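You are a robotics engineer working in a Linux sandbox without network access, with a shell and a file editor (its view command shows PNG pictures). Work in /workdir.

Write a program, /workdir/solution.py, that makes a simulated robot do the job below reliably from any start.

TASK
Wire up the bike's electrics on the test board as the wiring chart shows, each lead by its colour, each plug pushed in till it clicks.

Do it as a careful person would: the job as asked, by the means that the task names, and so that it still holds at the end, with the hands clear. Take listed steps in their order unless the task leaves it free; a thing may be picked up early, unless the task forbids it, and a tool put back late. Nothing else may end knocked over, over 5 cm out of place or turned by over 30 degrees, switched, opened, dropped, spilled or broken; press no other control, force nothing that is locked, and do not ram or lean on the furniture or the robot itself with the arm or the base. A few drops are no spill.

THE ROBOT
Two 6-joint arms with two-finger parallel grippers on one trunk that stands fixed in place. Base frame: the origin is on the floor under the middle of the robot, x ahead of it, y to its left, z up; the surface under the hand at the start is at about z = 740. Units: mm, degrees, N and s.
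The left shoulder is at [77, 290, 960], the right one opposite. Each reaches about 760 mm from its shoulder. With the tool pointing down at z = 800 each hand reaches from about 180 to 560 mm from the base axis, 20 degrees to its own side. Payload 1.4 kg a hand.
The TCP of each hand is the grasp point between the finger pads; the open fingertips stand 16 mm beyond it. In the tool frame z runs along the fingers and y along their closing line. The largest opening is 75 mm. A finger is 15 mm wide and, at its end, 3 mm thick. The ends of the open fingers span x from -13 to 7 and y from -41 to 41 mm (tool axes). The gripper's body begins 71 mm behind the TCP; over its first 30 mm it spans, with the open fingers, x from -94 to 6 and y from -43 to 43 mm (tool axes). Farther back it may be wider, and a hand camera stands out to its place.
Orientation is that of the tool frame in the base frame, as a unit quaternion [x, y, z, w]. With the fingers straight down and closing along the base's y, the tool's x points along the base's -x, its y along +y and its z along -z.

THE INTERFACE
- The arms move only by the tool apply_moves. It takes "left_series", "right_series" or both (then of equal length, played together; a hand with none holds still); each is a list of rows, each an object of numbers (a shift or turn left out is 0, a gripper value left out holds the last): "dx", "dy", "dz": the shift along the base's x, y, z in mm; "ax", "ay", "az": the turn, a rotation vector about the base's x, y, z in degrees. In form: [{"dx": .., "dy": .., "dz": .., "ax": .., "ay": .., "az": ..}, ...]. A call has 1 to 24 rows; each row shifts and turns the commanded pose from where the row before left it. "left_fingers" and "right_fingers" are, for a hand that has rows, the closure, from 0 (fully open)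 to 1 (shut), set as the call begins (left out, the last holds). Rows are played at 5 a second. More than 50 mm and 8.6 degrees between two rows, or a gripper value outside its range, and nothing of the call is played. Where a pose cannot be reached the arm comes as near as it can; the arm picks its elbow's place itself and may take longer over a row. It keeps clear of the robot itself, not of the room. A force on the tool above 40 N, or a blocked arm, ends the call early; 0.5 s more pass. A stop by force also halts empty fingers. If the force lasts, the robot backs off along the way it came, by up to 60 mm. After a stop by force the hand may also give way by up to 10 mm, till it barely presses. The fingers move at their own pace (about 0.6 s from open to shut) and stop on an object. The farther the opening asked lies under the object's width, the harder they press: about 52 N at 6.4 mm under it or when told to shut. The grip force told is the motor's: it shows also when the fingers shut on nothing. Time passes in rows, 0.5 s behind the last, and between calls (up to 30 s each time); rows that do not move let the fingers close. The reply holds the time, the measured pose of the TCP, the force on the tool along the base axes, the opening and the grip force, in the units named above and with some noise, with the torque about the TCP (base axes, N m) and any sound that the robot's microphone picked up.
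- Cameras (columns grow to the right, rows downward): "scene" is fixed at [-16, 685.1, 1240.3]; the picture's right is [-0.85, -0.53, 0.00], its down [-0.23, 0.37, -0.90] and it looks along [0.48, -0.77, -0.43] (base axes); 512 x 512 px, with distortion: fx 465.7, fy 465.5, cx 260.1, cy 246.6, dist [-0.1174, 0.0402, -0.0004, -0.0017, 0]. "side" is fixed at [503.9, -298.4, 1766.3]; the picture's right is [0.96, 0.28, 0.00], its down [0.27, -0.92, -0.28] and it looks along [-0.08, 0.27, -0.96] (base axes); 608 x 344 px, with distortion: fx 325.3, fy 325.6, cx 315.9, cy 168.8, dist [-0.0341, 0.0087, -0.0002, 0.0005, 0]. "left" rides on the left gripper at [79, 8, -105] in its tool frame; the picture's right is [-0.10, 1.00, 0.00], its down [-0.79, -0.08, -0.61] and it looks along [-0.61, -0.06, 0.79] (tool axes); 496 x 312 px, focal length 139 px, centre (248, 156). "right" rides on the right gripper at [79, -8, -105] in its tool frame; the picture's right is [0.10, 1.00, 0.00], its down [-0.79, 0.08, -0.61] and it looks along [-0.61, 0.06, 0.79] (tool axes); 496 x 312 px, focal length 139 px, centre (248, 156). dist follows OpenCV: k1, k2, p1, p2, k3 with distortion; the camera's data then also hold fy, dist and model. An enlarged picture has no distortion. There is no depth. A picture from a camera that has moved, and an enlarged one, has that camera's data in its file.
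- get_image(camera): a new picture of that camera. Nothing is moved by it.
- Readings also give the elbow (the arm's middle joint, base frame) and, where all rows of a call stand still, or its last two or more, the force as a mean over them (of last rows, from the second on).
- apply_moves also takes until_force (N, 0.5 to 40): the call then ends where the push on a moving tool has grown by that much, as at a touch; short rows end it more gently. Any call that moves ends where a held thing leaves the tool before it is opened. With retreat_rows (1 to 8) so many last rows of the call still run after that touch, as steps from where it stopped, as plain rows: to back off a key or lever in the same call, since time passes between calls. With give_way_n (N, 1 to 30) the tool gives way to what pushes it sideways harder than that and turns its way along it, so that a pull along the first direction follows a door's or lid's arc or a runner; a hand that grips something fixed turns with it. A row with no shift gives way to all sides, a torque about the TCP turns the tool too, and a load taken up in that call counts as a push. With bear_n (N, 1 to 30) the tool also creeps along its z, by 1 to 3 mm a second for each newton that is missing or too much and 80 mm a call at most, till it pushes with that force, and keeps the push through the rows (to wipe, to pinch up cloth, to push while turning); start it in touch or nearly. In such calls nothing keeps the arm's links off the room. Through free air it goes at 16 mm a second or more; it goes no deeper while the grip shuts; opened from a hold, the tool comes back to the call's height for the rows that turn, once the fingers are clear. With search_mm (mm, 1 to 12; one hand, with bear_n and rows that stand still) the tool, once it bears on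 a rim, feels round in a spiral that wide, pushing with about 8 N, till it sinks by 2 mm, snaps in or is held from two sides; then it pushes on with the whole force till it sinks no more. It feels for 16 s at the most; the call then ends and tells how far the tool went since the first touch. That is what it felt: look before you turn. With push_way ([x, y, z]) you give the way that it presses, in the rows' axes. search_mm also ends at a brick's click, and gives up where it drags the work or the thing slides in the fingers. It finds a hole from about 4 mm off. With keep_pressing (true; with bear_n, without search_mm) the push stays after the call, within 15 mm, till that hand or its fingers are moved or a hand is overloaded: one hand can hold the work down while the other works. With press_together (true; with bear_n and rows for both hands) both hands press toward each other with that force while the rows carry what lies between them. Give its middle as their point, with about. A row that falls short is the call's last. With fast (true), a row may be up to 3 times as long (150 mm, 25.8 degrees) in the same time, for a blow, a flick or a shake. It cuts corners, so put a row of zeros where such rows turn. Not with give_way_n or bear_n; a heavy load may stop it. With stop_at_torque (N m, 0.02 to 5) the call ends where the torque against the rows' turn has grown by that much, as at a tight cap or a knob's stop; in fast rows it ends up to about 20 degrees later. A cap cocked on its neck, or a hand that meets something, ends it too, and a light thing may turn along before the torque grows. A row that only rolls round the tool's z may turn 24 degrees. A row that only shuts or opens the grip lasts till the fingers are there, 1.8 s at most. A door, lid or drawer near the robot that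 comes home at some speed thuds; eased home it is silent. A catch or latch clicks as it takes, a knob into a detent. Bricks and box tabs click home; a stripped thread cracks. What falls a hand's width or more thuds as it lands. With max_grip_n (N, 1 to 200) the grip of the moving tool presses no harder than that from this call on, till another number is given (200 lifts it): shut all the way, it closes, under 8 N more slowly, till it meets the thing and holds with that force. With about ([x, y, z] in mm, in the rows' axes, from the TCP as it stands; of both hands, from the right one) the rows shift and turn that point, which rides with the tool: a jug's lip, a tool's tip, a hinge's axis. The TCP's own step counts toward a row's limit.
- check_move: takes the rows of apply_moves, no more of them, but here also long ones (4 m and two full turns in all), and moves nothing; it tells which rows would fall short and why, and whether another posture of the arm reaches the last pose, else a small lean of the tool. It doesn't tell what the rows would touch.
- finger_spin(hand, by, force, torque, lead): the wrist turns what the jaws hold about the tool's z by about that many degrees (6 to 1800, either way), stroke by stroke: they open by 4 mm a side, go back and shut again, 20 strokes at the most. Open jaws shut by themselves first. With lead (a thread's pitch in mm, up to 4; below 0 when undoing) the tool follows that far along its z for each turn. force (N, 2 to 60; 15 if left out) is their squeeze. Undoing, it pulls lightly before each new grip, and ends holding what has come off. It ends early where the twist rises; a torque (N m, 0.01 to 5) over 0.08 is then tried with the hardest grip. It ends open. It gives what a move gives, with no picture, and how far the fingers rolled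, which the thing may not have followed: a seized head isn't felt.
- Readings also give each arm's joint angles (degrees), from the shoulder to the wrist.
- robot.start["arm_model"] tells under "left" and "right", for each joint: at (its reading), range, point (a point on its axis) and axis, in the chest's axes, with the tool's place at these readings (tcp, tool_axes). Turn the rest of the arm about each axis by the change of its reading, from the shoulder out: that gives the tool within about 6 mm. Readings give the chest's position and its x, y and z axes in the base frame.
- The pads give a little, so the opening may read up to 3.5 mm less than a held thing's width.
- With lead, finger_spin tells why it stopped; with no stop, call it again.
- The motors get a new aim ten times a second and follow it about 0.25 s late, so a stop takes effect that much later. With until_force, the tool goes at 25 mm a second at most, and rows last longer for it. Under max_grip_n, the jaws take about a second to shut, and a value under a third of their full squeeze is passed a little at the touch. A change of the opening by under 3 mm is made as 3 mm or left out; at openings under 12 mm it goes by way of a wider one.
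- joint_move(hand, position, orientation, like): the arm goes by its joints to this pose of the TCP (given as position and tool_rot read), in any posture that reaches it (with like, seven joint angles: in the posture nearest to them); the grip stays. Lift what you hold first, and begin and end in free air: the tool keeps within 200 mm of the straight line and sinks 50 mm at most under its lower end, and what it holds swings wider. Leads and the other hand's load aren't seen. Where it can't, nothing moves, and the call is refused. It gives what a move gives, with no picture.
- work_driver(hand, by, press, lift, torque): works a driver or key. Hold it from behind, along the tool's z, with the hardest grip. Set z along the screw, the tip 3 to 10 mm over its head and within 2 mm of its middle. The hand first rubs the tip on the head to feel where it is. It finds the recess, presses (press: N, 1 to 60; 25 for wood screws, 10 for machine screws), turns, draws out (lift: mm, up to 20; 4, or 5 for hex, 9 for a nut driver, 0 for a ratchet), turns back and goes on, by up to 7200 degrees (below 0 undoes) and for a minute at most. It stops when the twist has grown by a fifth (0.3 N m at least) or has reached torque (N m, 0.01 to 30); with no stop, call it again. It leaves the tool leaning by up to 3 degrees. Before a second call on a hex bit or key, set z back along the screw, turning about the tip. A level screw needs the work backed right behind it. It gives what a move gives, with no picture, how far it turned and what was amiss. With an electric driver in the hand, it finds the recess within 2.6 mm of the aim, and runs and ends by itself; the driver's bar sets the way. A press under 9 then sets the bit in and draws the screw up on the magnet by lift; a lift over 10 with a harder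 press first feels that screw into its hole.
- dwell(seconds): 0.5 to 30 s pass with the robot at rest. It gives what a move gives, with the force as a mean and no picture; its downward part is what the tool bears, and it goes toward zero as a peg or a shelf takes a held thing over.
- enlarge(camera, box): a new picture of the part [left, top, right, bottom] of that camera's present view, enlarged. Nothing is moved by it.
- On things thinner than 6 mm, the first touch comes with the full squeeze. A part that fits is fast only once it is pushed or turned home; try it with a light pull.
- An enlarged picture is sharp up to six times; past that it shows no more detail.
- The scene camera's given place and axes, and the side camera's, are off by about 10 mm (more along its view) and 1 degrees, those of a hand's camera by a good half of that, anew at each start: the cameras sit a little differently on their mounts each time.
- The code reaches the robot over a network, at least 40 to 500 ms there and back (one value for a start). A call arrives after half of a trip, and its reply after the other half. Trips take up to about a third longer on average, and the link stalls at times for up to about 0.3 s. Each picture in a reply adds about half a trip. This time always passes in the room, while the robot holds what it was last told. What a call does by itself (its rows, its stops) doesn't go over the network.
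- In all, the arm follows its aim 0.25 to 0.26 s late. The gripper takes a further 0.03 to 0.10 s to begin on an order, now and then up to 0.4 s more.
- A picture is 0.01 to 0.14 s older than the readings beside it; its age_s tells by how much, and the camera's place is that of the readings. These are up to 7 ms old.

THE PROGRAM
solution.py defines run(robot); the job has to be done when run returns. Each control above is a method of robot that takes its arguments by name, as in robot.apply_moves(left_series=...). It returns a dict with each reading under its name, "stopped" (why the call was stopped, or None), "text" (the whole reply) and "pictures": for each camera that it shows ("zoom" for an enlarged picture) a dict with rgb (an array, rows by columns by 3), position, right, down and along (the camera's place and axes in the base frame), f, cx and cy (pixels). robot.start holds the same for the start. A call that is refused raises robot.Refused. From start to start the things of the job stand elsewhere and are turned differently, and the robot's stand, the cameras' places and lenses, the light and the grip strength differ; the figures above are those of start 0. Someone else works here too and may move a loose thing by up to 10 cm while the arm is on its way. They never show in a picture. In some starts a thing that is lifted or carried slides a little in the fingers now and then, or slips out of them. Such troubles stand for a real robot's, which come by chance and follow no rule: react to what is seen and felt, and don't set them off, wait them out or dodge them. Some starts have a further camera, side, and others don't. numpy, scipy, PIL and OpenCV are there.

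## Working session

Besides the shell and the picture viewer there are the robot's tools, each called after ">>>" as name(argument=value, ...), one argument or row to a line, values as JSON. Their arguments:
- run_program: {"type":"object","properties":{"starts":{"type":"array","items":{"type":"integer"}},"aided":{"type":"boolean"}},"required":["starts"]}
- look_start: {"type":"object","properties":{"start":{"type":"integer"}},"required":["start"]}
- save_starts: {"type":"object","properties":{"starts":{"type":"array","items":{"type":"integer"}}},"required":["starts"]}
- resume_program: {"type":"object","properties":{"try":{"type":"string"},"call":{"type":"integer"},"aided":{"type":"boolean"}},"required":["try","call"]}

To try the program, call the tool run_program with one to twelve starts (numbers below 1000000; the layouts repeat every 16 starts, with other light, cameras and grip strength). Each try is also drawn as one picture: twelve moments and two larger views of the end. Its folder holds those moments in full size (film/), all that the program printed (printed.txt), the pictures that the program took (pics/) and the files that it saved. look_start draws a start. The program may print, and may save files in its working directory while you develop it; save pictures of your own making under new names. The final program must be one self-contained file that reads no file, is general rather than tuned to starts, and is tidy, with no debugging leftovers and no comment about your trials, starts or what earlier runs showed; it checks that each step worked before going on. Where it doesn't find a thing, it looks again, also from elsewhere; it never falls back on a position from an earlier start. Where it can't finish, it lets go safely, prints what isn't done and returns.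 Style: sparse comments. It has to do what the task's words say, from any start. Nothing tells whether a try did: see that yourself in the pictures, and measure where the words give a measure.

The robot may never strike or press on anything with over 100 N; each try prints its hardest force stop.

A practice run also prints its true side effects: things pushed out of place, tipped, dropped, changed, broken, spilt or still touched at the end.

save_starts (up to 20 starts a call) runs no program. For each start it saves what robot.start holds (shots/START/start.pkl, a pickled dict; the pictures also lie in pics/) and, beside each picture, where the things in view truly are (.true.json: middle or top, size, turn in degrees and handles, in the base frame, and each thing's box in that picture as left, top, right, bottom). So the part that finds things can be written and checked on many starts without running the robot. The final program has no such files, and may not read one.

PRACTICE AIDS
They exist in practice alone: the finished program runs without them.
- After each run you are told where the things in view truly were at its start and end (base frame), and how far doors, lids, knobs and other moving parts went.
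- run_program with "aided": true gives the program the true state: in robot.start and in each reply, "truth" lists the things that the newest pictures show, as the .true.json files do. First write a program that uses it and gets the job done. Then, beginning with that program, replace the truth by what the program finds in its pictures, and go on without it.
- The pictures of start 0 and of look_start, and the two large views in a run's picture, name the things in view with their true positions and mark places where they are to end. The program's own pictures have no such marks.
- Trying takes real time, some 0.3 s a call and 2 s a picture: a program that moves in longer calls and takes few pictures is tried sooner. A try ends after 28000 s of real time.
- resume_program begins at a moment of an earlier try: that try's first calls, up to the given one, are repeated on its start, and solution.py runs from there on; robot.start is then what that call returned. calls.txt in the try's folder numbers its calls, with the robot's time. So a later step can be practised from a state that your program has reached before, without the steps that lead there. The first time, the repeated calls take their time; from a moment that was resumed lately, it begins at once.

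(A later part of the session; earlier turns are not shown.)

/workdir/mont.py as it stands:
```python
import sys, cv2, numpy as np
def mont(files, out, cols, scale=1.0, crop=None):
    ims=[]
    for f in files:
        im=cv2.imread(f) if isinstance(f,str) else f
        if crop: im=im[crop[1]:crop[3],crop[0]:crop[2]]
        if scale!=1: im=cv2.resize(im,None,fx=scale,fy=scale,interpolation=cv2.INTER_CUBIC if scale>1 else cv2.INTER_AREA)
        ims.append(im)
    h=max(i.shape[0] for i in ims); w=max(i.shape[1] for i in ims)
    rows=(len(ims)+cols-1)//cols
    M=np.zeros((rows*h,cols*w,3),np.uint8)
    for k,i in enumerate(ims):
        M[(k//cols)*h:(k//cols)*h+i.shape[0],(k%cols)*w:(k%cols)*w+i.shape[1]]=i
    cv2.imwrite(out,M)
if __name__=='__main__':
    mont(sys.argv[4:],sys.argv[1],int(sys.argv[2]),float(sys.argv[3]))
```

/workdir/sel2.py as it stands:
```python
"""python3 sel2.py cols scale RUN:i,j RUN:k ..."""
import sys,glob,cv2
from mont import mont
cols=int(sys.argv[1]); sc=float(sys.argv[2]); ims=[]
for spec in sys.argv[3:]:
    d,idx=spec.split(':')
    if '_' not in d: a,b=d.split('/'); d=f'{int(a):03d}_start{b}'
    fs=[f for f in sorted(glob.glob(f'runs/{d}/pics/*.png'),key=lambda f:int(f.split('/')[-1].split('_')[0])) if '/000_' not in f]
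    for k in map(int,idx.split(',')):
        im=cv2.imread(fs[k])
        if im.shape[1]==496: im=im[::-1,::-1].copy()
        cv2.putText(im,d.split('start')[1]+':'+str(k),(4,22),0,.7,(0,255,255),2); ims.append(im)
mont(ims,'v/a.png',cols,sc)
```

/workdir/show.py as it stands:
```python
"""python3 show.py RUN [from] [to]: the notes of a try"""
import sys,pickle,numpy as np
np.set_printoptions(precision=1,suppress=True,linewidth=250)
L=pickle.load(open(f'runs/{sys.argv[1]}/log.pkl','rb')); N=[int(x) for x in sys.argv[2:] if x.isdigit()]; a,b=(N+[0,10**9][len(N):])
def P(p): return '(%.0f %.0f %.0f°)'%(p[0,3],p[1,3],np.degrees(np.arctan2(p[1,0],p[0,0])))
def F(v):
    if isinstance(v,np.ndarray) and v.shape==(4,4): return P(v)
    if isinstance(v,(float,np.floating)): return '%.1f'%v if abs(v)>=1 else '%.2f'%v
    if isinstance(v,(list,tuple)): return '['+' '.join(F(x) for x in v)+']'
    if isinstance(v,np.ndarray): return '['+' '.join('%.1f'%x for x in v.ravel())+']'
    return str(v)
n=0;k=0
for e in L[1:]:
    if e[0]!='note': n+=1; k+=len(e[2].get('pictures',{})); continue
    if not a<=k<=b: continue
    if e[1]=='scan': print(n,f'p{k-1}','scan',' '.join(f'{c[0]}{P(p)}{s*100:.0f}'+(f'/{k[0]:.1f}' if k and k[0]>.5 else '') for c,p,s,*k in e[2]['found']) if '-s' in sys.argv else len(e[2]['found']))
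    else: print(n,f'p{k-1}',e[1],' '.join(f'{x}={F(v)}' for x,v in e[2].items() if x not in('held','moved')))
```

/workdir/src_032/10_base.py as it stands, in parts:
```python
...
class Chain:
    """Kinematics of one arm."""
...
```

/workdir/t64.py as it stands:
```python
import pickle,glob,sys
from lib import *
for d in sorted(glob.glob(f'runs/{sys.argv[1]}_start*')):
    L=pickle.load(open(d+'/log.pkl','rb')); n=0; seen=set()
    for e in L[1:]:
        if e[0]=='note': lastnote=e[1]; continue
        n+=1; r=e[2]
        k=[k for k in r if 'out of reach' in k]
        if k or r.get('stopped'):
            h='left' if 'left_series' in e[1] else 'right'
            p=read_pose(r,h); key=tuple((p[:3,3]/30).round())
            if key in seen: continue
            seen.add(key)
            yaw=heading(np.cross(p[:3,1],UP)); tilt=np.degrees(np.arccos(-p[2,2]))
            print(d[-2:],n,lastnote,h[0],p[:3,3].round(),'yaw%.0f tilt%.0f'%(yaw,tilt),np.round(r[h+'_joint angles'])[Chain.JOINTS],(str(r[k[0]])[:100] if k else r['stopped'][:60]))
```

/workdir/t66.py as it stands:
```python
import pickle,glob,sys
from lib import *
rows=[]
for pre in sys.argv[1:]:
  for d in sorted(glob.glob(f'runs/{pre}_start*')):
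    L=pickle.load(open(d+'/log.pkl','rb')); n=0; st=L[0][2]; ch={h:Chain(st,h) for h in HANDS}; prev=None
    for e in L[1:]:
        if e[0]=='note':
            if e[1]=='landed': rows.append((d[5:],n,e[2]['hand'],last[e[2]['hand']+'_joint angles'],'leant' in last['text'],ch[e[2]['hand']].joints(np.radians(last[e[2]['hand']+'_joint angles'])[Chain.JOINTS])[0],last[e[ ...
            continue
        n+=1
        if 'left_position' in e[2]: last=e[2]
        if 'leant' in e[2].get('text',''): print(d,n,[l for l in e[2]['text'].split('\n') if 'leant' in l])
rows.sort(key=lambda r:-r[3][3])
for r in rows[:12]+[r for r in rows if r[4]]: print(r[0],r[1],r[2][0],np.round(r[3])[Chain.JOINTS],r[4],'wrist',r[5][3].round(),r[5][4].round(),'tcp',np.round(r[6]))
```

```bash
cd /workdir && cp -r src src_036 && python3 brief.py 036 && python3 t66.py 036 | grep -i "runs/" ; python3 t64.py 036 | head -30
```

```text
26 n=504 t=784 cpu=23 | 42p22 rR8 ok1 | 71p26 rR5 ok1 | 98p31 yL7 put [114 yellow plug did not go in] | 119p34 yR10 ok1 | 145p38 yR7 ok1 | 171p43 pRNone STOP put | 193p47 pL2 ok1 | 222p51 pL1 ok1 | 249p55 bR9 ok1 | 278p59 bR12 ok1 | 305p64 gR13 ok1 | 333p68 gR11 ok1 | 359p73 oL3 ok1 | 388p77 oL6 ok1 | 416p82 wL4 ok1 | 445p86 wL0 ok1

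27 n=500 t=873 cpu=23 | 38p21 rR8 ok1 | 65p25 rR5 ok1 | 93p30 yR10 ok1 | 125p35 yR7 ok1 | 150p39 wR4 ok1 | 179p43 wL0 ok1 | 206p48 pRNone [208 something lies on or beside purple plug] | 214p51 pR2 [216 something lies on or beside purple plug] | 222p54 pR2 [228 purple plug lies otherwise than expected] | 234p59 pRNone put | 252p62 pL1 ok1 | 284p67 pL2 ok1 | 309p71 bR12 [311 something lies on or beside blue plug] | 315p73 bR9 ok1 | 342p77 bR12 ok1 | 368p82 gR13 ok1 | 394p86 gR11 ok1 | 422p91 oL3 ok1 | 452p95 oR6 ok1

28 n=653 t=1010 cpu=29 | 42p22 gR13 ok1 | 76p27 gR11 ok1 | 103p32 rR8 ok1 | 137p37 rR5 ok1 | 167p42 yR10 ok1 | 205p48 yR7 ok1 | 239p54 wR4 [241 white plug lies otherwise than expected] | 245p56 wRNone put | 267p60 wL0 ok2 | 295p64 wL4 [309 fingers did not get down beside white ] | 313p69 wL4 ok1 | 344p75 oL3 ok1 | 371p79 oL6 ok1 | 398p84 pRNone put | 423p88 pL1 ok1 | 451p92 pL2 ok1 | 478p96 bR12 ok1 | 508p100 bR9 [511 something lies on or beside blue plug] | 515p102 bR9 x0(2) ok1 | 576p125 PRESS6 | 585p126 PRESS10 | 617p146 PRESS6

29 n=718 t=1034 cpu=32 | 42p22 yR10 ok1 | 76p27 yR7 ok1 | 109p34 pRNone [116 fingers did not get down beside purple] | 122p38 pRNone [140 fingers did not get down beside purple] | 146p44 pRNone [153 fingers did not get down beside purple] | 159p48 pRNone [171 fingers did not close on plug alone] | 177p53 pRNone [195 fingers did not get down beside purple] | 201p60 pRNone [219 fingers did not get down beside purple] | 226p67 wL0 [243 fingers did not get down beside white ] | 248p72 wR4 ok1 | 280p77 wL0 ok1 | 306p81 rR8 ok1 | 335p85 rL5 ok1 | 363p90 oL3 ok1 | 391p94 oL6 ok1 | 424p100 gR13 ok1 | 450p104 gR11 ok1 | 473p108 bR9 x3(7) x3(7) [511 blue plug did not go in] put | 518p112 bR12 ok1 | 555p118 bR9 ok1 | 582p123 TUGp391.0 | 599p126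 pRNone put | 629p132 pL1 ok1 | 657p136 pL2 [659 no purple plug there] | 663p139 pL2 ok1

30 n=527 t=778 cpu=22 | 40p21 rR8 ok1 | 69p25 rR5 ok1 | 108p32 yR10 ok1 | 136p36 yR7 ok1 | 164p41 wL0 ok1 | 197p46 wL4 ok1 | 226p51 pRNone put | 247p55 pL1 ok1 | 275p59 pL2 [292 fingers did not get down beside purple] | 296p64 pL2 x0(1) ok1 | 329p68 bR12 ok1 | 356p72 bR9 ok1 | 384p78 gR13 ok1 | 413p82 gR11 ok1 | 440p86 oL3 [442 something lies on or beside orange plug] | 450p90 oL3 ok1 | 478p94 oL6 ok1

31 n=614 t=1108 cpu=29 | 40p21 rR8 ok1 | 68p25 rR5 [70 something lies on or beside red plug] | 72p27 rR5 [88 fingers did not get down beside red pl] | 92p32 UNPLUG8 POP put | 107p34 rR8 ok1 | 134p38 rR5 [136 something lies on or beside red plug] | 140p40 rR5 [142 something lies on or beside red plug] | 146p42 UNPLUG8 POP put | 161p44 rR5 ok1 | 189p48 rR8 ok1 | 217p53 yL7 ok1 | 245p57 yR10 ok1 | 272p62 pRNone STOP put | 291p65 pL1 ok1 | 319p69 pL2 ok1 | 347p74 bR12 ok1 | 373p78 bR9 ok1 | 401p83 gR13 [403 something lies on or beside green plug] | 409p86 gR11 [413 something lies on or beside green plug] | 419p90 gR13 ok1 | 448p94 gR11 ok1 | 477p99 oL3 ok1 | 504p103 oL6 ok1 | 537p109 wL0 ok1 | 564p113 wL4 ok1

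32 n=624 t=1116 cpu=28 | 43p22 pL1 [45 purple plug lies otherwise than expected] | 50p25 pRNone STOP put | 77p30 pL1 ok1 | 104p34 pL2 ok1 | 133p39 rR8 ok1 | 162p43 rR5 ok1 | 187p47 bR12 ok1 | 215p51 bR9 ok1 | 243p56 gR13 ok1 | 270p60 gR11 ok1 | 302p66 yL7 ok1 | 331p70 yR10 ok1 | 360p75 oL6 [367 fingers did not get down beside orange] | 373p79 oL3 [380 fingers did not get down beside orange] | 386p83 oL6 STOP ok1 | 414p87 oL3 ok1 | 441p92 wR4 [451 right arm did not follow] put | 456p95 wL0 ok2 | 489p100 wL4 [505 fingers did not get down beside white ] | 509p105 wL4 [524 fingers did not get down beside white ] | 528p110 UNPLUG0 POP put | 543p112 wL0 ok1 | 570p116 wL4 ok1

33 n=521 t=1032 cpu=22 | 42p22 gR13 ok1 | 75p27 gR11 ok1 | 100p31 rR8 [102 something lies on or beside red plug] | 107p33 rL5 [109 red plug lies otherwise than expected] | 112p35 rR8 ok1 | 141p39 rR5 ok1 | 171p44 yR10 ok1 | 210p50 yR7 ok1 | 238p55 wL0 ok1 | 267p59 wL4 ok1 | 296p65 oL3 ok1 | 324p69 oL6 ok1 | 353p74 pRNone put | 378p78 pL2 ok1 | 406p82 pL1 ok1 | 430p86 TUGb391.0 | 445p88 bR9 ok1 | 473p92 bR12 ok1

34 n=540 t=805 cpu=23 | 41p22 yL7 ok1 | 69p26 yR10 ok1 | 96p31 pL1 ok1 | 132p36 pL2 ok1 | 157p40 bR12 ok1 | 186p44 bR9 STOP ok1 | 213p49 gR13 ok1 | 241p53 gR11 ok1 | 267p58 oL3 ok1 | 294p62 oL6 [302 fingers did not close on plug alone] | 306p65 oL6 [324 fingers did not get down beside orange] | 328p70 UNPLUG3 POP put | 341p72 oL3 STOP ok1 | 370p76 oL6 ok1 | 407p83 wL0 ok1 | 434p87 wL4 ok1 | 464p92 rR8 ok1 | 492p96 rR5 ok2

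35 n=488 t=804 cpu=21 | 40p21 rR8 ok1 | 68p25 rL5 ok1 | 95p30 yLNone put | 115p33 yR10 ok1 | 144p37 yR7 ok1 | 171p42 pRNone put | 190p45 pL2 ok1 | 218p49 pL1 ok1 | 242p53 bR9 ok1 | 270p57 bR12 ok1 | 297p62 gR13 ok1 | 325p66 gR11 ok1 | 356p72 oL3 ok1 | 385p76 oL6 ok1 | 412p81 wR4 ok1 | 441p85 wL0 ok1

36 n=491 t=802 cpu=23 | 46p25 yR10 ok1 | 74p29 yR7 ok1 | 101p34 pR2 ok1 | 129p38 pL1 ok1 | 154p42 bR12 ok1 | 183p46 bR9 ok1 | 211p51 gR11 ok1 | 238p55 gR13 ok1 | 268p60 oL3 ok1 | 298p64 oR6 ok1 | 326p70 wR4 ok1 | 355p74 wL0 ok1 | 381p78 rR8 ok1 | 409p82 rR5 ok1 | 455p104 PRESS13

37 n=581 t=811 cpu=27 | 42p22 pRNone put | 63p26 pL1 [74 fingers did not get down beside purple] | 80p31 pL2 ok1 | 114p36 pL1 ok1 | 146p41 bR12 ok1 | 178p46 bR9 ok1 | 205p51 gR13 ok1 | 233p55 gR11 ok1 | 258p59 rR8 ok1 | 287p63 rL5 ok1 | 314p68 yL7 ok1 | 347p73 yR10 ok1 | 376p78 oL3 ok1 | 404p82 oL6 ok1 | 433p87 wL4 ok1 | 464p91 wL0 ok1 | 511p113 PRESS7 | 545p133 PRESS7

26 177 close r [ 343. -272.  758.] yaw16 tilt37 [  1.  16. 158. -29.  79. -11.] stopped in row 7 (right hand): the force on the tool passed 
31 277 close r [ 394. -322.  762.] yaw-5 tilt38 [ -4.  21. 148. -27.  89.   2.] stopped in row 7 (right hand): the force on the tool passed 
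32 61 touch r [ 348. -272.  764.] yaw-32 tilt38 [ 13.  15. 155. -21. 113.  41.] stopped in row 7 (right hand): the force on the tool passed 
32 392 touch l [366. 272. 758.] yaw21 tilt38 [ 11.  19. 151. -24. 108.  27.] stopped in row 1 (left hand): the force on the tool passed i
34 194 touch r [ 378. -212.  759.] yaw7 tilt37 [ 17.  21. 148. -26.  96.   8.] stopped in row 1 (right hand): the force on the tool passed 
34 348 touch l [380. 181. 749.] yaw-10 tilt33 [ 25.  26. 140. -16. 101.  10.] stopped in row 1 (left hand): the force on the tool passed i
```

View /workdir/runs/036_start31/film.png

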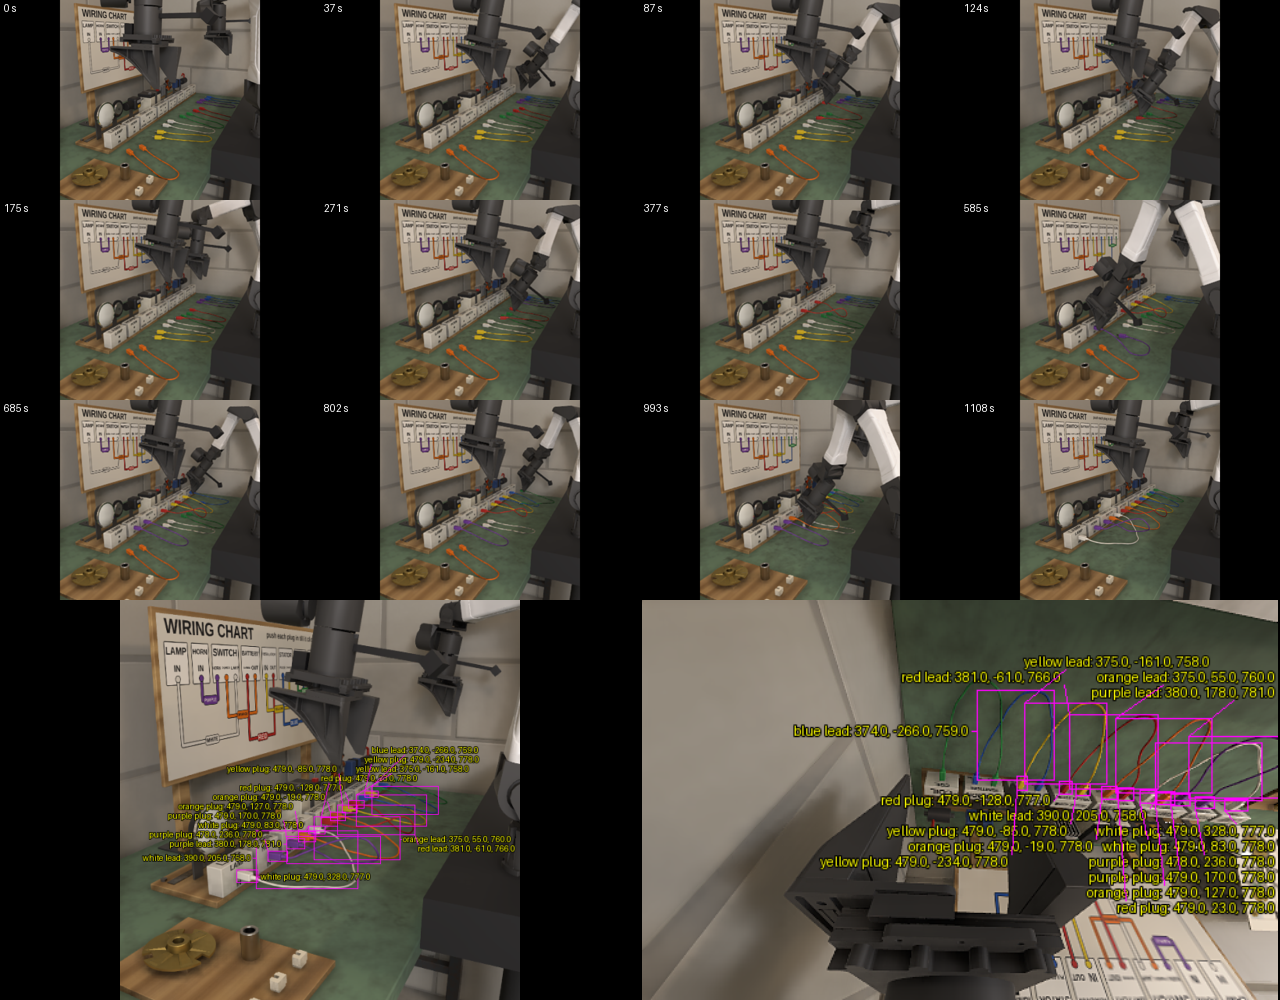

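```bash
cd /workdir && cat > t72.py <<'EOF'
import pickle,glob,sys
from lib import *
d='runs/036_start31'
L=pickle.load(open(d+'/log.pkl','rb'))
C=[e for e in L[1:] if e[0]!='note']
r=C[-1][2]
print(r.keys()); print(r['truth'][:3] if isinstance(r['truth'],list) else r['truth'])
print(set(t['name'] if 'name' in t else str(t.keys()) for t in r['truth']))
print(r['text'][:1500])
EOF
python3 t72.py; python3 show.py 036_start29 34 66 -s | cut -c1-260 | head -70
```

```text
dict_keys(['stopped', 'text', 't', 'left_position', 'left_tool_rot', 'left_force', 'left_wrist_torque', 'left_grip_width', 'left_gripper_force', 'left_joint angles', 'left_elbow', 'right_position', 'right_tool_rot', 'right_force', 'right_wrist_torque', 'right_grip_width', 'right_gripper_force', 'right_joint angles', 'right_elbow', "right joints allow a turn about the tool's z of", 'chest position', 'chest axes', 'stops so far', 'truth', 'pictures', 'cpu'])
[{'name': 'white lead', 'centre': [390.0, 205.0, 758.0], 'corners': [[407.0, 306.0, 763.0], [407.0, 106.0, 767.0], [459.0, 83.0, 778.0], [459.0, 328.0, 777.0]], 'top_z': 778.0}, {'name': 'white plug', 'centre': [479.0, 328.0, 777.0], 'size': [13.0, 13.0, 45.0], 'yaw': -90.0, 'tilt': 92, 'foot_top_z': [770.0, 785.0]}, {'name': 'white plug', 'centre': [479.0, 83.0, 778.0], 'size': [13.0, 13.0, 45.0], 'yaw': -88.0, 'tilt': 90, 'foot_top_z': [771.0, 785.0]}]
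{'red plug', 'red lead', 'purple plug', 'yellow lead', 'orange lead', 'white lead', 'orange plug', 'white plug', 'purple lead', 'blue lead', 'yellow plug'}
t: 1107.6
left_position: [290.4, 343.8, 999.4]
left_tool_rot: [-0.013, 0.997, -0.002, 0.072]
left_force: [-0.3, 0.2, -1.7]
left_wrist_torque: [0.04, -0.04, 0.02]
left_grip_width: 75.0
left_gripper_force: 0.1
left_joint angles: [-10.3, -6.1, 0.0, 105.1, 72.9, 88.5, -8.7]
left_elbow: [52.0, 299.1, 1222.8]
right_position: [307.9, -395.1, 997.3]
right_tool_rot: [0.004, 0.994, -0.003, 0.112]
right_force: [-1.0, 1.4, -1.1]
right_wrist_torque: [-0.02, -0.03, -0.01]
right_grip_width: 75.0
right_gripper_force: 0.0
right_joint angles: [-20.4, -3.6, 0.0, 103.2, 68.1, 85.9, -19.5]
right_elbow: [63.0, -301.0, 1223.0]
right joints allow a turn about the tool's z of: [150.0, -100.0]
chest position: [-0.1, -0.2, 960.1]
chest axes: [[1.0, 0.0, 0.0], [0.0, 1.0, 0.0], [0.0, 0.0, 1.0]]
stops so far: 1, the hardest at 40 N
107 p33 scan r(382 -89 -3°)98 b(398 -395 27°)92 g(446 -39 14°)92 w(433 52 -10°)92 b(418 -439 27°)90 w(435 10 -6°)88 r(374 -134 7°)88 p(370 -263 -16°)64/1.4 w(212 -30 93°)34/2.8 w(222 -284 -87°)32/1.2
109 p34 scan r(377 -143 8°)99 r(385 -97 -0°)98 g(451 -45 13°)98 w(440 3 -3°)98 g(462 -92 15°)96 w(438 47 -6°)96 o(440 269 10°)94 o(429 317 10°)91
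109 p34 spot cost=2.6 spot=(431 100 2°)
109 p34 plan colour=purple hand=right socket=None spot=(431 100 2°) side=1
109 p34 take colour=purple hand=right plug=(370 -263 -16°) socket=None
111 p35 close colour=purple plug=(375 -263 -18°) share=0.66 crowding=0.66
116 p36 touch colour=purple toe=11.9 pitch=-7.4 rise=-7.6 share=0.86 off=[-14.4 -3.1 -11.2] plug=(367 -262 -15°)
116 p36 trouble colour=purple text=the fingers did not get down beside the purple plug
120 p37 scan r(371 -135 5°)100 r(379 -89 -4°)99 b(394 -396 25°)98 g(444 -40 12°)95 p(367 -263 -13°)95 w(431 51 -10°)93 p(390 -251 -24°)89/1.7 g(456 -87 15°)87 w(433 8 -6°)86 b(405 -444 25°)52 w(395 -539 -178°)38
122 p38 scan g(451 -45 12°)99 r(377 -143 8°)99 r(385 -97 -1°)98 g(463 -92 15°)98 w(440 3 -2°)97 o(441 269 10°)94 o(430 317 9°)94 w(445 47 -6°)73
122 p38 spot cost=2.6 spot=(431 100 2°)
122 p38 plan colour=purple hand=right socket=None spot=(431 100 2°) side=1
122 p38 take colour=purple hand=right plug=(367 -263 -13°) socket=None
124 p39 close colour=purple plug=(375 -263 -15°) share=0.88 crowding=0.00
129 p40 touch colour=purple toe=3.3 pitch=0.09 rise=-0.33 share=0.87 off=[-6.3 -1.9 -3.2] plug=(369 -262 -13°)
134 p41 touch colour=purple toe=3.4 pitch=1.3 rise=-2.1 share=0.81 off=[4.8 0.9 -3.3] plug=(374 -263 -14°)
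139 p42 touch colour=purple toe=3.2 pitch=0.39 rise=-1.5 share=0.69 off=[-3.5 1.9 -3.2] plug=(369 -262 -13°)
140 p42 trouble colour=purple text=the fingers did not get down beside the purple plug
144 p43 scan r(380 -89 -3°)100 r(372 -135 5°)99 b(395 -396 25°)98 g(445 -40 12°)97 p(368 -263 -14°)94 w(434 9 -7°)94 b(414 -440 25°)94 w(432 52 -10°)92 g(456 -87 15°)91 p(391 -251 -26°)87/1.8 w(393 -539 -173°)36
146 p44 scan r(377 -143 8°)99 w(440 4 -4°)99 g(462 -92 15°)98 r(384 -97 -1°)98 o(441 270 10°)96 g(451 -45 14°)95 o(430 318 9°)95 w(438 48 -6°)91
146 p44 spot cost=78.2 spot=(431 96 2°)
146 p44 plan colour=purple hand=right socket=None spot=(431 96 2°) side=-1
146 p44 take colour=purple hand=right plug=(391 -251 -26°) socket=None
148 p45 close colour=purple plug=(396 -252 -26°) share=0.83 crowding=1.3
153 p46 touch colour=purple toe=14.4 pitch=1.8 rise=1.2 share=0.71 off=[-45.8 -0.8 -12.8] plug=(357 -233 -24°)
153 p46 trouble colour=purple text=the fingers did not get down beside the purple plug
157 p47 scan r(371 -135 5°)100 r(379 -90 -3°)99 b(394 -396 25°)98 p(366 -267 -12°)98 p(390 -251 -24°)95/0.7 g(444 -40 12°)94 w(431 51 -10°)92 g(456 -87 14°)91 w(434 8 -6°)89 b(405 -444 23°)45 w(395 -539 -173°)39
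159 p48 scan w(440 3 -4°)100 r(377 -143 8°)99 r(385 -97 -1°)98 w(438 47 -6°)97 g(463 -92 15°)96 o(441 269 10°)94 o(429 317 10°)93 g(451 -45 14°)90
159 p48 spot cost=78.2 spot=(431 96 2°)
159 p48 plan colour=purple hand=right socket=None spot=(431 96 2°) side=-1
159 p48 take colour=purple hand=right plug=(390 -251 -24°) socket=None
161 p49 close colour=purple plug=(398 -253 -27°) share=0.89 crowding=1.1
165 p50 touch colour=purple toe=3.1 pitch=-2.7 rise=0.20 share=0.90 off=[-10.2 -2.3 -3.1] plug=(392 -250 -25°)
170 p51 touch colour=purple toe=3.1 pitch=0.46 rise=-1.2 share=0.88 off=[-0.6 -0.3 -3.0] plug=(393 -249 -25°)
171 p51 shut opening=4.9
171 p51 trouble colour=purple text=the fingers did not close on the plug alone
175 p52 scan r(379 -89 -3°)100 r(371 -135 6°)100 b(394 -396 25°)98 p(369 -271 -10°)98 g(444 -40 12°)95 w(431 52 -11°)92 g(456 -87 15°)91 w(433 9 -6°)89 p(403 -258 -26°)81 b(406 -443 24°)55 w(393 -539 -174°)41
177 p53 scan g(451 -45 13°)99 w(437 48 -5°)99 r(377 -143 8°)99 w(440 4 -2°)97 g(462 -92 15°)97 r(385 -97 -1°)96 o(441 269 10°)95 o(429 317 9°)93
177 p53 spot cost=78.2 spot=(431 96 2°)
177 p53 plan colour=purple hand=right socket=None spot=(431 96 2°) side=-1
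177 p53 take colour=purple hand=right plug=(403 -258 -26°) socket=None
179 p54 close colour=purple plug=(374 -272 -8°) share=0.73 crowding=0.00
181 p55 close colour=purple plug=(376 -270 -11°) share=0.86 crowding=0.01
184 p56 touch colour=purple toe=3.4 pitch=-0.72 rise=-0.89 share=0.87 off=[-8.2 -1.3 -3.0] plug=(369 -269 -10°)
189 p57 touch colour=purple toe=3.0 pitch=0.87 rise=-1.9 share=0.72 off=[3.2 0.3 -3.0] plug=(371 -270 -10°)
194 p58 touch colour=purple toe=3.2 pitch=0.02 rise=-1.3 share=0.81 off=[-3.9 0.2 -3.1] plug=(371 -269 -10°)
195 p58 trouble colour=purple text=the fingers did not get down beside the purple plug
199 p59 scan r(374 -133 5°)99 r(382 -88 -4°)99 p(371 -270 -10°)98 b(397 -396 25°)98 g(448 -38 11°)95 g(459 -85 15°)95 b(416 -440 25°)95 w(437 11 -6°)91 w(435 54 -9°)90 p(406 -257 -24°)70/0.5 w(388 -541 -177°)36
201 p60 scan r(377 -143 8°)99 w(440 4 -4°)99 r(385 -97 -1°)98 g(451 -45 13°)97 w(438 48 -5°)97 g(463 -92 15°)96 o(429 317 8°)93 o(441 270 10°)93
201 p60 spot cost=78.2 spot=(431 96 2°)
201 p60 plan colour=purple hand=right socket=None spot=(431 96 2°) side=-1
201 p60 take colour=purple hand=right plug=(406 -257 -24°) socket=None
203 p61 close colour=purple plug=(375 -271 -9°) share=0.69 crowding=0.00
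205 p62 close colour=purple plug=(376 -270 -11°) share=0.88 crowding=0.00
208 p63 touch colour=purple toe=3.1 pitch=-0.87 rise=-0.48 share=0.84 off=[-5.7 0.2 -2.8] plug=(371 -270 -10°)
213 p64 touch colour=purple toe=3.4 pitch=0.90 rise=-2.1 share=0.84 off=[3.6 0.6 -3.4] plug=(375 -270 -12°)
218 p65 touch colour=purple toe=3.0 pitch=-1.1 rise=-0.35 share=0.84 off=[-4.3 -0.2 -2.9] plug=(371 -270 -10°)
219 p65 trouble colour=purple text=the fingers did not get down beside the purple plug
```

```bash
cd /workdir && cat > t73.py <<'EOF'
import pickle,glob,sys
from lib import *
d='runs/'+sys.argv[1]; a,b=int(sys.argv[2]),int(sys.argv[3]); h=sys.argv[4]; col=sys.argv[5]
L=pickle.load(open(d+'/log.pkl','rb')); n=0
for e in L[1:]:
    if e[0]=='note':
        if a<=n<=b and e[1] in('touch','close','shut','trouble'): print('     ',e[1],{k:(np.round(v[:3,3],1) if np.shape(v)==(4,4) else np.round(v,1) if not isinstance(v,str) else v) for k,v in e[2].items() if k in('plug','toe','share','off','text','opening')})
        continue
    n+=1
    if a<=n<=b and h+'_position' in e[2]:
        r=e[2]; rows=e[1].get(h+'_series',[])
        s=np.sum([[w[k] for k in('dx','dy','dz')] for w in rows],0) if rows else 0
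        print(n,len(rows),'cmd',np.round(s,1),'pos',r[h+'_position'],'F',np.round(r[h+'_force']),'q',np.round(r[h+'_joint angles'])[Chain.JOINTS],[np.array(t['centre']).astype(int).tolist() for t in r['truth'] if t['name']==col+' plug'],(r['stopped'] or '')[:20])
EOF
python3 t73.py 036_start29 110 153 right purple; python3 sel2.py 3 1 36/29:36,40,41,42,46,51
```

```text
110 11 cmd [ -28.3 -283.8 -135.3] pos [356.4, -268.7, 796.1] F [0. 1. 2.] q [ 13.   8. 148.  -7. 108.  21.] [[389, -265, 746], [374, -275, 746]] 
      close {'plug': array([ 374.5, -263.3,  747. ]), 'share': np.float64(0.7)}
112 3 cmd [  4.8  -0.4 -26.6] pos [358.3, -269.4, 768.1] F [-0.  1.  2.] q [ 13.  16. 149. -14. 108.  22.] [[389, -265, 746], [374, -275, 746]] 
113 2 cmd [ 2.3 -2.7 -0.5] pos [359.2, -273.4, 766.4] F [-1.  0.  1.] q [ 12.  16. 149. -15. 108.  22.] [[389, -265, 746], [374, -275, 746]] 
114 2 cmd [1.4 1.3 1.2] pos [361.2, -272.6, 767.4] F [ 0.  1. -1.] q [ 12.  16. 149. -15. 108.  22.] [[389, -265, 746], [374, -275, 746]] 
115 8 cmd [ -0.3   0.5 -22.1] pos [367.7, -271.7, 761.2] F [-13.  -1.  24.] q [ 12.  19. 149. -20. 108.  22.] [[394, -265, 746], [374, -275, 746]] 
      touch {'toe': np.float64(11.9), 'share': np.float64(0.9), 'off': array([-14.4,  -3.1, -11.2]), 'plug': array([ 367.1, -261.6,  751.3])}
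      trouble {'text': 'the fingers did not get down beside the purple plug'}
117 4 cmd [0. 0. 0.] pos [370.3, -273.9, 761.1] F [-11.  -1.  21.] q [ 12.  19. 149. -21. 109.  21.] [[398, -264, 746], [375, -275, 746]] 
118 6 cmd [-3.8  2.2 64.3] pos [358.0, -271.5, 807.9] F [-0. -1. -2.] q [ 13.   5. 149.  -6. 109.  22.] [[398, -264, 746], [375, -275, 746]] 
119 6 cmd [ 17.6  -4.6 118.2] pos [375.4, -273.9, 928.9] F [-1.  0. -0.] q [ 5. 16. 98. 62. 91.  2.] [[398, -264, 746], [375, -275, 746]] 
121 9 cmd [  6.3 287.6   0.9] pos [384.1, 13.2, 933.9] F [-5. -4. -1.] q [42. 50. 44. 83. 93. 39.] [[398, -264, 746], [375, -275, 746]] 
123 11 cmd [ -31.6 -285.2 -135.5] pos [353.0, -274.7, 794.6] F [-0.  2.  1.] q [ 11.   7. 150.  -9. 105.  17.] [[398, -264, 746], [375, -275, 746]] 
      close {'plug': array([ 375.3, -263.3,  747.2]), 'share': np.float64(0.9)}
125 3 cmd [  8.9   0.4 -26.5] pos [357.7, -274.9, 765.1] F [-2. -1.  2.] q [ 11.  16. 150. -16. 106.  18.] [[398, -264, 746], [375, -275, 746]] 
126 2 cmd [3.7 2.1 2.4] pos [363.8, -272.5, 768.1] F [-1. -1.  0.] q [ 11.  16. 149. -16. 106.  19.] [[398, -264, 746], [375, -275, 746]] 
127 2 cmd [-2.4 -0.3 -0.6] pos [363.4, -271.5, 767.5] F [ 0. -0.  0.] q [ 11.  16. 149. -16. 106.  19.] [[398, -264, 746], [375, -275, 746]] 
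128 8 cmd [ -1.7  -1.3 -22.2] pos [362.2, -271.8, 753.0] F [-5.  2. 14.] q [ 11.  20. 149. -20. 106.  19.] [[398, -264, 746], [375, -275, 746]] 
      touch {'toe': np.float64(3.3), 'share': np.float64(0.9), 'off': array([-6.3, -1.9, -3.2]), 'plug': array([ 369.5, -262.5,  749.8])}
130 3 cmd [ 0.  0. 23.] pos [358.1, -271.9, 766.6] F [ 0. -1. -2.] q [ 12.  16. 149. -16. 106.  19.] [[398, -264, 746], [375, -275, 746]] 
131 2 cmd [-2.5 -0.3  0.8] pos [357.1, -272.2, 768.3] F [ 3.  1. -1.] q [ 11.  15. 150. -17. 106.  18.] [[398, -264, 746], [375, -275, 746]] 
132 2 cmd [-1.5 -0.  -0.9] pos [357.0, -271.7, 768.4] F [ 0.  0. -1.] q [ 12.  15. 150. -17. 106.  18.] [[398, -264, 746], [375, -275, 746]] 
133 8 cmd [ -1.1  -0.5 -23.2] pos [355.3, -272.7, 752.8] F [-7.  0. 16.] q [ 11.  19. 152. -24. 106.  17.] [[398, -264, 746], [375, -275, 746]] 
      touch {'toe': np.float64(3.4), 'share': np.float64(0.8), 'off': array([ 4.8,  0.9, -3.3]), 'plug': array([ 373.8, -263.5,  748.3])}
135 3 cmd [ 0.  0. 23.] pos [352.8, -273.5, 766.7] F [ 2.  1. -3.] q [ 11.  15. 152. -18. 105.  17.] [[398, -264, 746], [375, -275, 746]] 
136 2 cmd [7.1 0.4 0.8] pos [362.3, -272.0, 770.4] F [-1.  0.  1.] q [ 11.  15. 149. -16. 105.  18.] [[398, -264, 746], [375, -275, 746]] 
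137 2 cmd [-2.4 -1.1 -2.9] pos [359.7, -273.0, 766.9] F [1. 0. 1.] q [ 11.  16. 150. -17. 105.  18.] [[398, -264, 746], [375, -275, 746]] 
138 8 cmd [  0.5  -0.  -21.7] pos [358.5, -274.4, 752.9] F [-9. -1. 20.] q [ 11.  20. 150. -20. 106.  18.] [[398, -264, 746], [375, -275, 746]] 
      touch {'toe': np.float64(3.2), 'share': np.float64(0.7), 'off': array([-3.5,  1.9, -3.2]), 'plug': array([ 369.5, -261.9,  749.6])}
140 3 cmd [ 0.  0. 23.] pos [357.5, -274.5, 766.2] F [-0.  0. -3.] q [ 11.  16. 150. -16. 106.  19.] [[398, -264, 746], [375, -275, 746]] 
      trouble {'text': 'the fingers did not get down beside the purple plug'}
141 4 cmd [0. 0. 0.] pos [357.5, -274.5, 766.3] F [ 0.  0. -2.] q [ 11.  16. 150. -16. 106.  19.] [[398, -264, 746], [375, -275, 746]] 
142 5 cmd [-13.5   2.2  46.8] pos [345.3, -271.5, 810.6] F [ 0. -0. -2.] q [ 13.   3. 149.  -1. 107.  20.] [[398, -264, 746], [375, -275, 746]] 
143 6 cmd [ 30.6   1.6 112.9] pos [373.2, -268.3, 926.8] F [-3.  1. -1.] q [ 6. 15. 99. 61. 92.  3.] [[398, -264, 746], [375, -275, 746]] 
145 8 cmd [  8.7 277.1   0.9] pos [385.3, 8.9, 931.8] F [-3. -3. -1.] q [41. 49. 46. 82. 94. 38.] [[398, -264, 746], [375, -275, 746]] 
147 11 cmd [  -9.2 -265.4 -134.5] pos [377.0, -256.8, 796.2] F [1. 2. 1.] q [ 16.  14. 140.  -0. 113.  33.] [[398, -264, 746], [375, -275, 746]] 
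      close {'plug': array([ 396.5, -251.9,  747.2]), 'share': np.float64(0.8)}
149 3 cmd [  6.   -1.  -26.7] pos [382.8, -257.5, 769.1] F [-1.  1.  1.] q [ 15.  20. 140.  -7. 113.  33.] [[398, -264, 746], [375, -275, 746]] 
150 2 cmd [ 0.7 -1.8 -0.7] pos [382.8, -259.8, 766.8] F [-0. -0.  0.] q [ 15.  21. 140.  -7. 114.  33.] [[398, -264, 746], [375, -275, 746]] 
151 2 cmd [0.7 0.5 1.6] pos [382.8, -260.0, 766.9] F [-1. -1.  1.] q [ 15.  21. 140.  -7. 114.  33.] [[398, -264, 746], [375, -275, 746]] 
152 8 cmd [  0.9   0.7 -20.9] pos [385.7, -259.6, 764.8] F [-11.   2.  21.] q [ 16.  22. 140.  -9. 116.  32.] [[398, -264, 746], [378, -276, 746]] 
      touch {'toe': np.float64(14.4), 'share': np.float64(0.7), 'off': array([-45.8,  -0.8, -12.8]), 'plug': array([ 357.3, -233. ,  762.6])}
      trouble {'text': 'the fingers did not get down beside the purple plug'}
```

View /workdir/v/a.png

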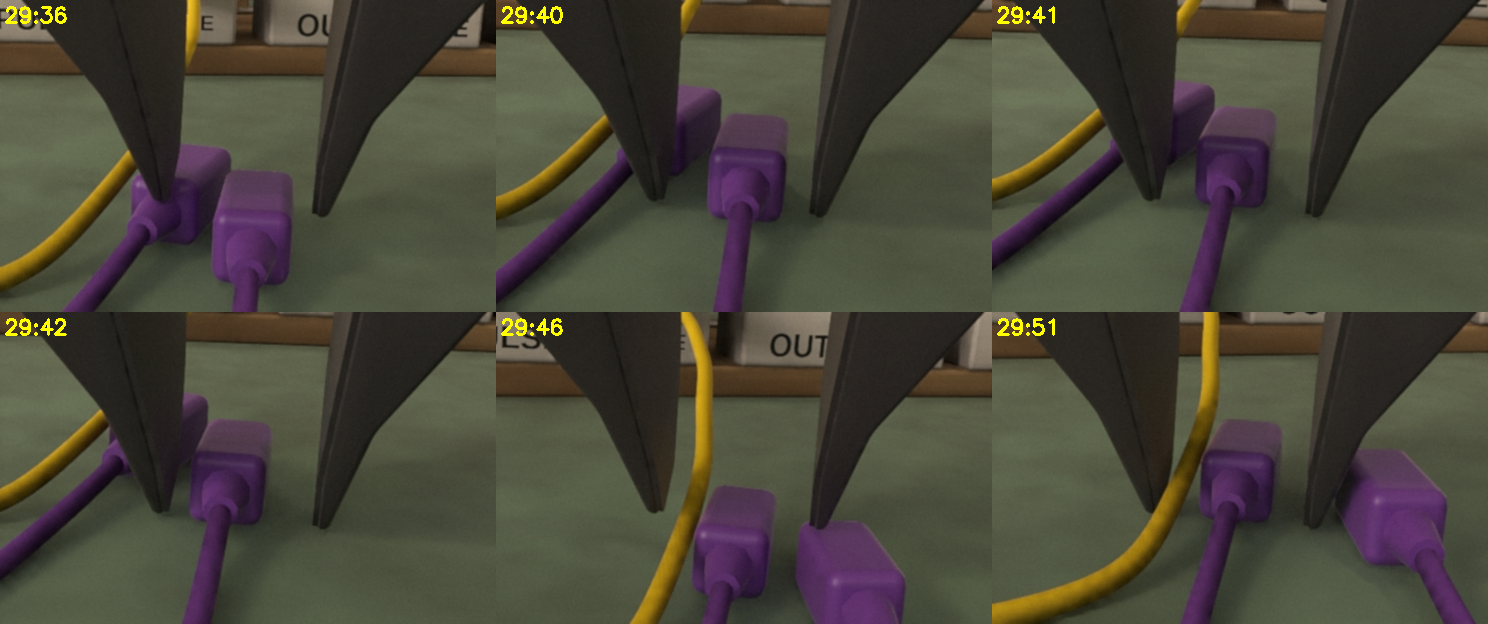

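```bash
cd /workdir && cat > t74.py <<'EOF'
"""moves of plugs with no hand near; and held plug vs tool drift"""
import pickle,glob,sys
from lib import *
for pre in sys.argv[1:]:
  for d in sorted(glob.glob(f'runs/{pre}_start*')):
    L=pickle.load(open(d+'/log.pkl','rb')); n=0; prev=None; o=[]; cur=None
    for e in L:
        if e[0]=='note':
            if e[1] in('take','tug','unplug'): cur=e[2]['colour']
            continue
        n+=e[0]!='start'
        r=e[2]
        if 'truth' not in r or 'left_position' not in r: continue
        T={}
        for t in r['truth']:
            if t['name'].endswith('lead'): T[t['name']]=np.array(t['centre'])
        if prev:
            low=min(r['left_position'][2],r['right_position'][2],prevr['left_position'][2],prevr['right_position'][2])
            held=min(r['left_grip_width'],r['right_grip_width'],prevr['left_grip_width'],prevr['right_grip_width'])<14
            for k in T:
                if k in prev and np.linalg.norm(T[k]-prev[k])>12 and not held and low>775: o.append(f"{n}:{k[0]}{(T[k]-prev[k]).astype(int).tolist()}")
        prev={**(prev or {}),**T}; prevr=r
    print(d[5:],' '.join(o))
EOF
python3 t74.py 036 032
```

```text
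036_start26 
036_start27 
036_start28 
036_start29 595:p[0, -10, -11]
036_start30 
036_start31 588:p[-68, 45, 0]
036_start32 
036_start33 443:b[20, -16, -34]
036_start34 
036_start35 
036_start36 
036_start37 
032_start16 445:w[-9, 24, -26] 575:o[-3, 18, -4] 677:p[-15, -9, -1]
032_start17 486:b[8, -17, -23]
032_start18 280:o[-10, -7, 18] 294:o[-28, -11, 5] 295:o[2, -71, -59] 580:r[-3, 2, 16] 581:r[-14, -2, -18]
032_start19 
032_start20 
032_start21 722:p[-11, -14, -6]
032_start22 
032_start23 723:o[-1, -26, -26]
032_start24 160:y[-1, -1, -12] 180:y[0, 2, -13] 247:y[-9, 6, -22] 313:y[-21, 28, -23] 498:b[24, -19, -27] 500:b[-2, -9, -12]
032_start25 
```

```bash
cd /workdir && cat > t75.py <<'EOF'
"""failed picks: print touches and give picture list"""
import pickle,glob,sys
from lib import *
sel=[]
for d in sorted(glob.glob(f'runs/{sys.argv[1]}_start*')):
    L=pickle.load(open(d+'/log.pkl','rb')); n=k=0; tt=[]; cr=0
    for e in L[1:]:
        if e[0]!='note': n+=1; k+=len(e[2].get('pictures',{})); continue
        t,x=e[1:]
        if t=='take': tt=[]
        if t=='close': cr=x['crowding']
        if t=='touch': tt.append((k-1,x))
        if t=='trouble' and any(w in x['text'] for w in sys.argv[2:]):
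            print(d[5:],n,x['colour'],'cr%.1f'%cr,x['text'][:30],' | '.join('p%d toe%.1f pit%.0f rise%.1f sh%.2f off%.0f,%.0f'%(i,y['toe'],y['pitch'],y['rise'],y['share'],*y['off'][:2]) for i,y in tt))
            sel.append(f"{int(sys.argv[1])}/{d.split('start')[1]}:{tt[-1][0] if tt else k-1}")
print(' '.join(sel))
EOF
python3 t75.py 036 "get down" "alone" "not go in" "follow"
```

```text
036_start26 114 yellow cr0.0 the yellow plug did not go in p33 toe0.3 pit8 rise-1.3 sh0.88 off-2,-2
036_start28 309 white cr0.1 the fingers did not get down b p66 toe0.2 pit-0 rise0.5 sh0.97 off-4,-0 | p67 toe0.5 pit-2 rise0.4 sh0.97 off-4,0 | p68 toe2.2 pit-0 rise-1.1 sh0.90 off-9,0
036_start29 116 purple cr0.7 the fingers did not get down b p36 toe11.9 pit-7 rise-7.6 sh0.86 off-14,-3
036_start29 140 purple cr0.0 the fingers did not get down b p40 toe3.3 pit0 rise-0.3 sh0.87 off-6,-2 | p41 toe3.4 pit1 rise-2.1 sh0.81 off5,1 | p42 toe3.2 pit0 rise-1.5 sh0.69 off-3,2
036_start29 153 purple cr1.3 the fingers did not get down b p46 toe14.4 pit2 rise1.2 sh0.71 off-46,-1
036_start29 171 purple cr1.1 the fingers did not close on t p50 toe3.1 pit-3 rise0.2 sh0.90 off-10,-2 | p51 toe3.1 pit0 rise-1.2 sh0.88 off-1,-0
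036_start29 195 purple cr0.0 the fingers did not get down b p56 toe3.4 pit-1 rise-0.9 sh0.87 off-8,-1 | p57 toe3.0 pit1 rise-1.9 sh0.72 off3,0 | p58 toe3.2 pit0 rise-1.3 sh0.81 off-4,0
036_start29 219 purple cr0.0 the fingers did not get down b p63 toe3.1 pit-1 rise-0.5 sh0.84 off-6,0 | p64 toe3.4 pit1 rise-2.1 sh0.84 off4,1 | p65 toe3.0 pit-1 rise-0.3 sh0.84 off-4,-0
036_start29 243 white cr0.0 the fingers did not get down b p69 toe-0.6 pit-1 rise0.7 sh0.90 off4,-1 | p70 toe1.1 pit2 rise-0.7 sh1.00 off-7,3 | p71 toe-0.1 pit-0 rise0.1 sh0.97 off3,0
036_start29 511 blue cr0.0 the blue plug did not go in p110 toe0.5 pit0 rise0.7 sh0.97 off1,1
036_start30 292 purple cr0.4 the fingers did not get down b p61 toe0.6 pit-7 rise0.8 sh0.89 off-4,4 | p62 toe0.5 pit-11 rise6.2 sh0.73 off-17,6 | p63 toe0.6 pit-16 rise7.0 sh0.68 off-8,4
036_start31 88 red cr1.2 the fingers did not get down b p29 toe2.4 pit-4 rise-1.3 sh1.00 off-10,-3 | p30 toe2.7 pit-4 rise-1.6 sh1.00 off-3,-0 | p31 toe2.2 pit-4 rise-0.9 sh1.00 off-3,-3
036_start32 367 orange cr1.0 the fingers did not get down b p77 toe7.1 pit-3 rise-5.9 sh0.73 off-10,1
036_start32 380 orange cr1.7 the fingers did not get down b p81 toe8.2 pit-1 rise-6.8 sh1.00 off-26,-0
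036_start32 451 white cr0.0 the right arm did not follow p94 toe0.1 pit-1 rise0.5 sh0.91 off1,-1
036_start32 505 white cr0.8 the fingers did not get down b p102 toe-0.4 pit-16 rise8.2 sh0.70 off-16,1 | p103 toe0.2 pit-14 rise5.0 sh0.57 off4,2 | p104 toe0.3 pit-13 rise3.6 sh0.83 off4,-2
036_start32 524 white cr0.7 the fingers did not get down b p107 toe-0.0 pit-13 rise-0.2 sh0.72 off7,0 | p108 toe-0.4 pit-13 rise3.9 sh0.80 off-12,2 | p109 toe-0.1 pit-16 rise13.9 sh0.79 off-33,3
036_start34 302 orange cr0.4 the fingers did not close on t p64 toe1.4 pit0 rise2.3 sh0.84 off-3,1
036_start34 324 orange cr1.1 the fingers did not get down b p67 toe3.3 pit-2 rise-1.1 sh0.88 off-10,-0 | p68 toe1.3 pit-1 rise0.6 sh0.97 off4,-0 | p69 toe3.3 pit-3 rise-1.0 sh0.91 off-5,-0
036_start37 74 purple cr0.1 the fingers did not get down b p28 toe3.8 pit2 rise3.9 sh0.97 off-15,4 | p29 toe6.6 pit2 rise1.0 sh0.94 off6,-0
36/26:33 36/28:68 36/29:36 36/29:42 36/29:46 36/29:51 36/29:58 36/29:65 36/29:71 36/29:110 36/30:63 36/31:31 36/32:77 36/32:81 36/32:94 36/32:104 36/32:109 36/34:64 36/34:69 36/37:29
```

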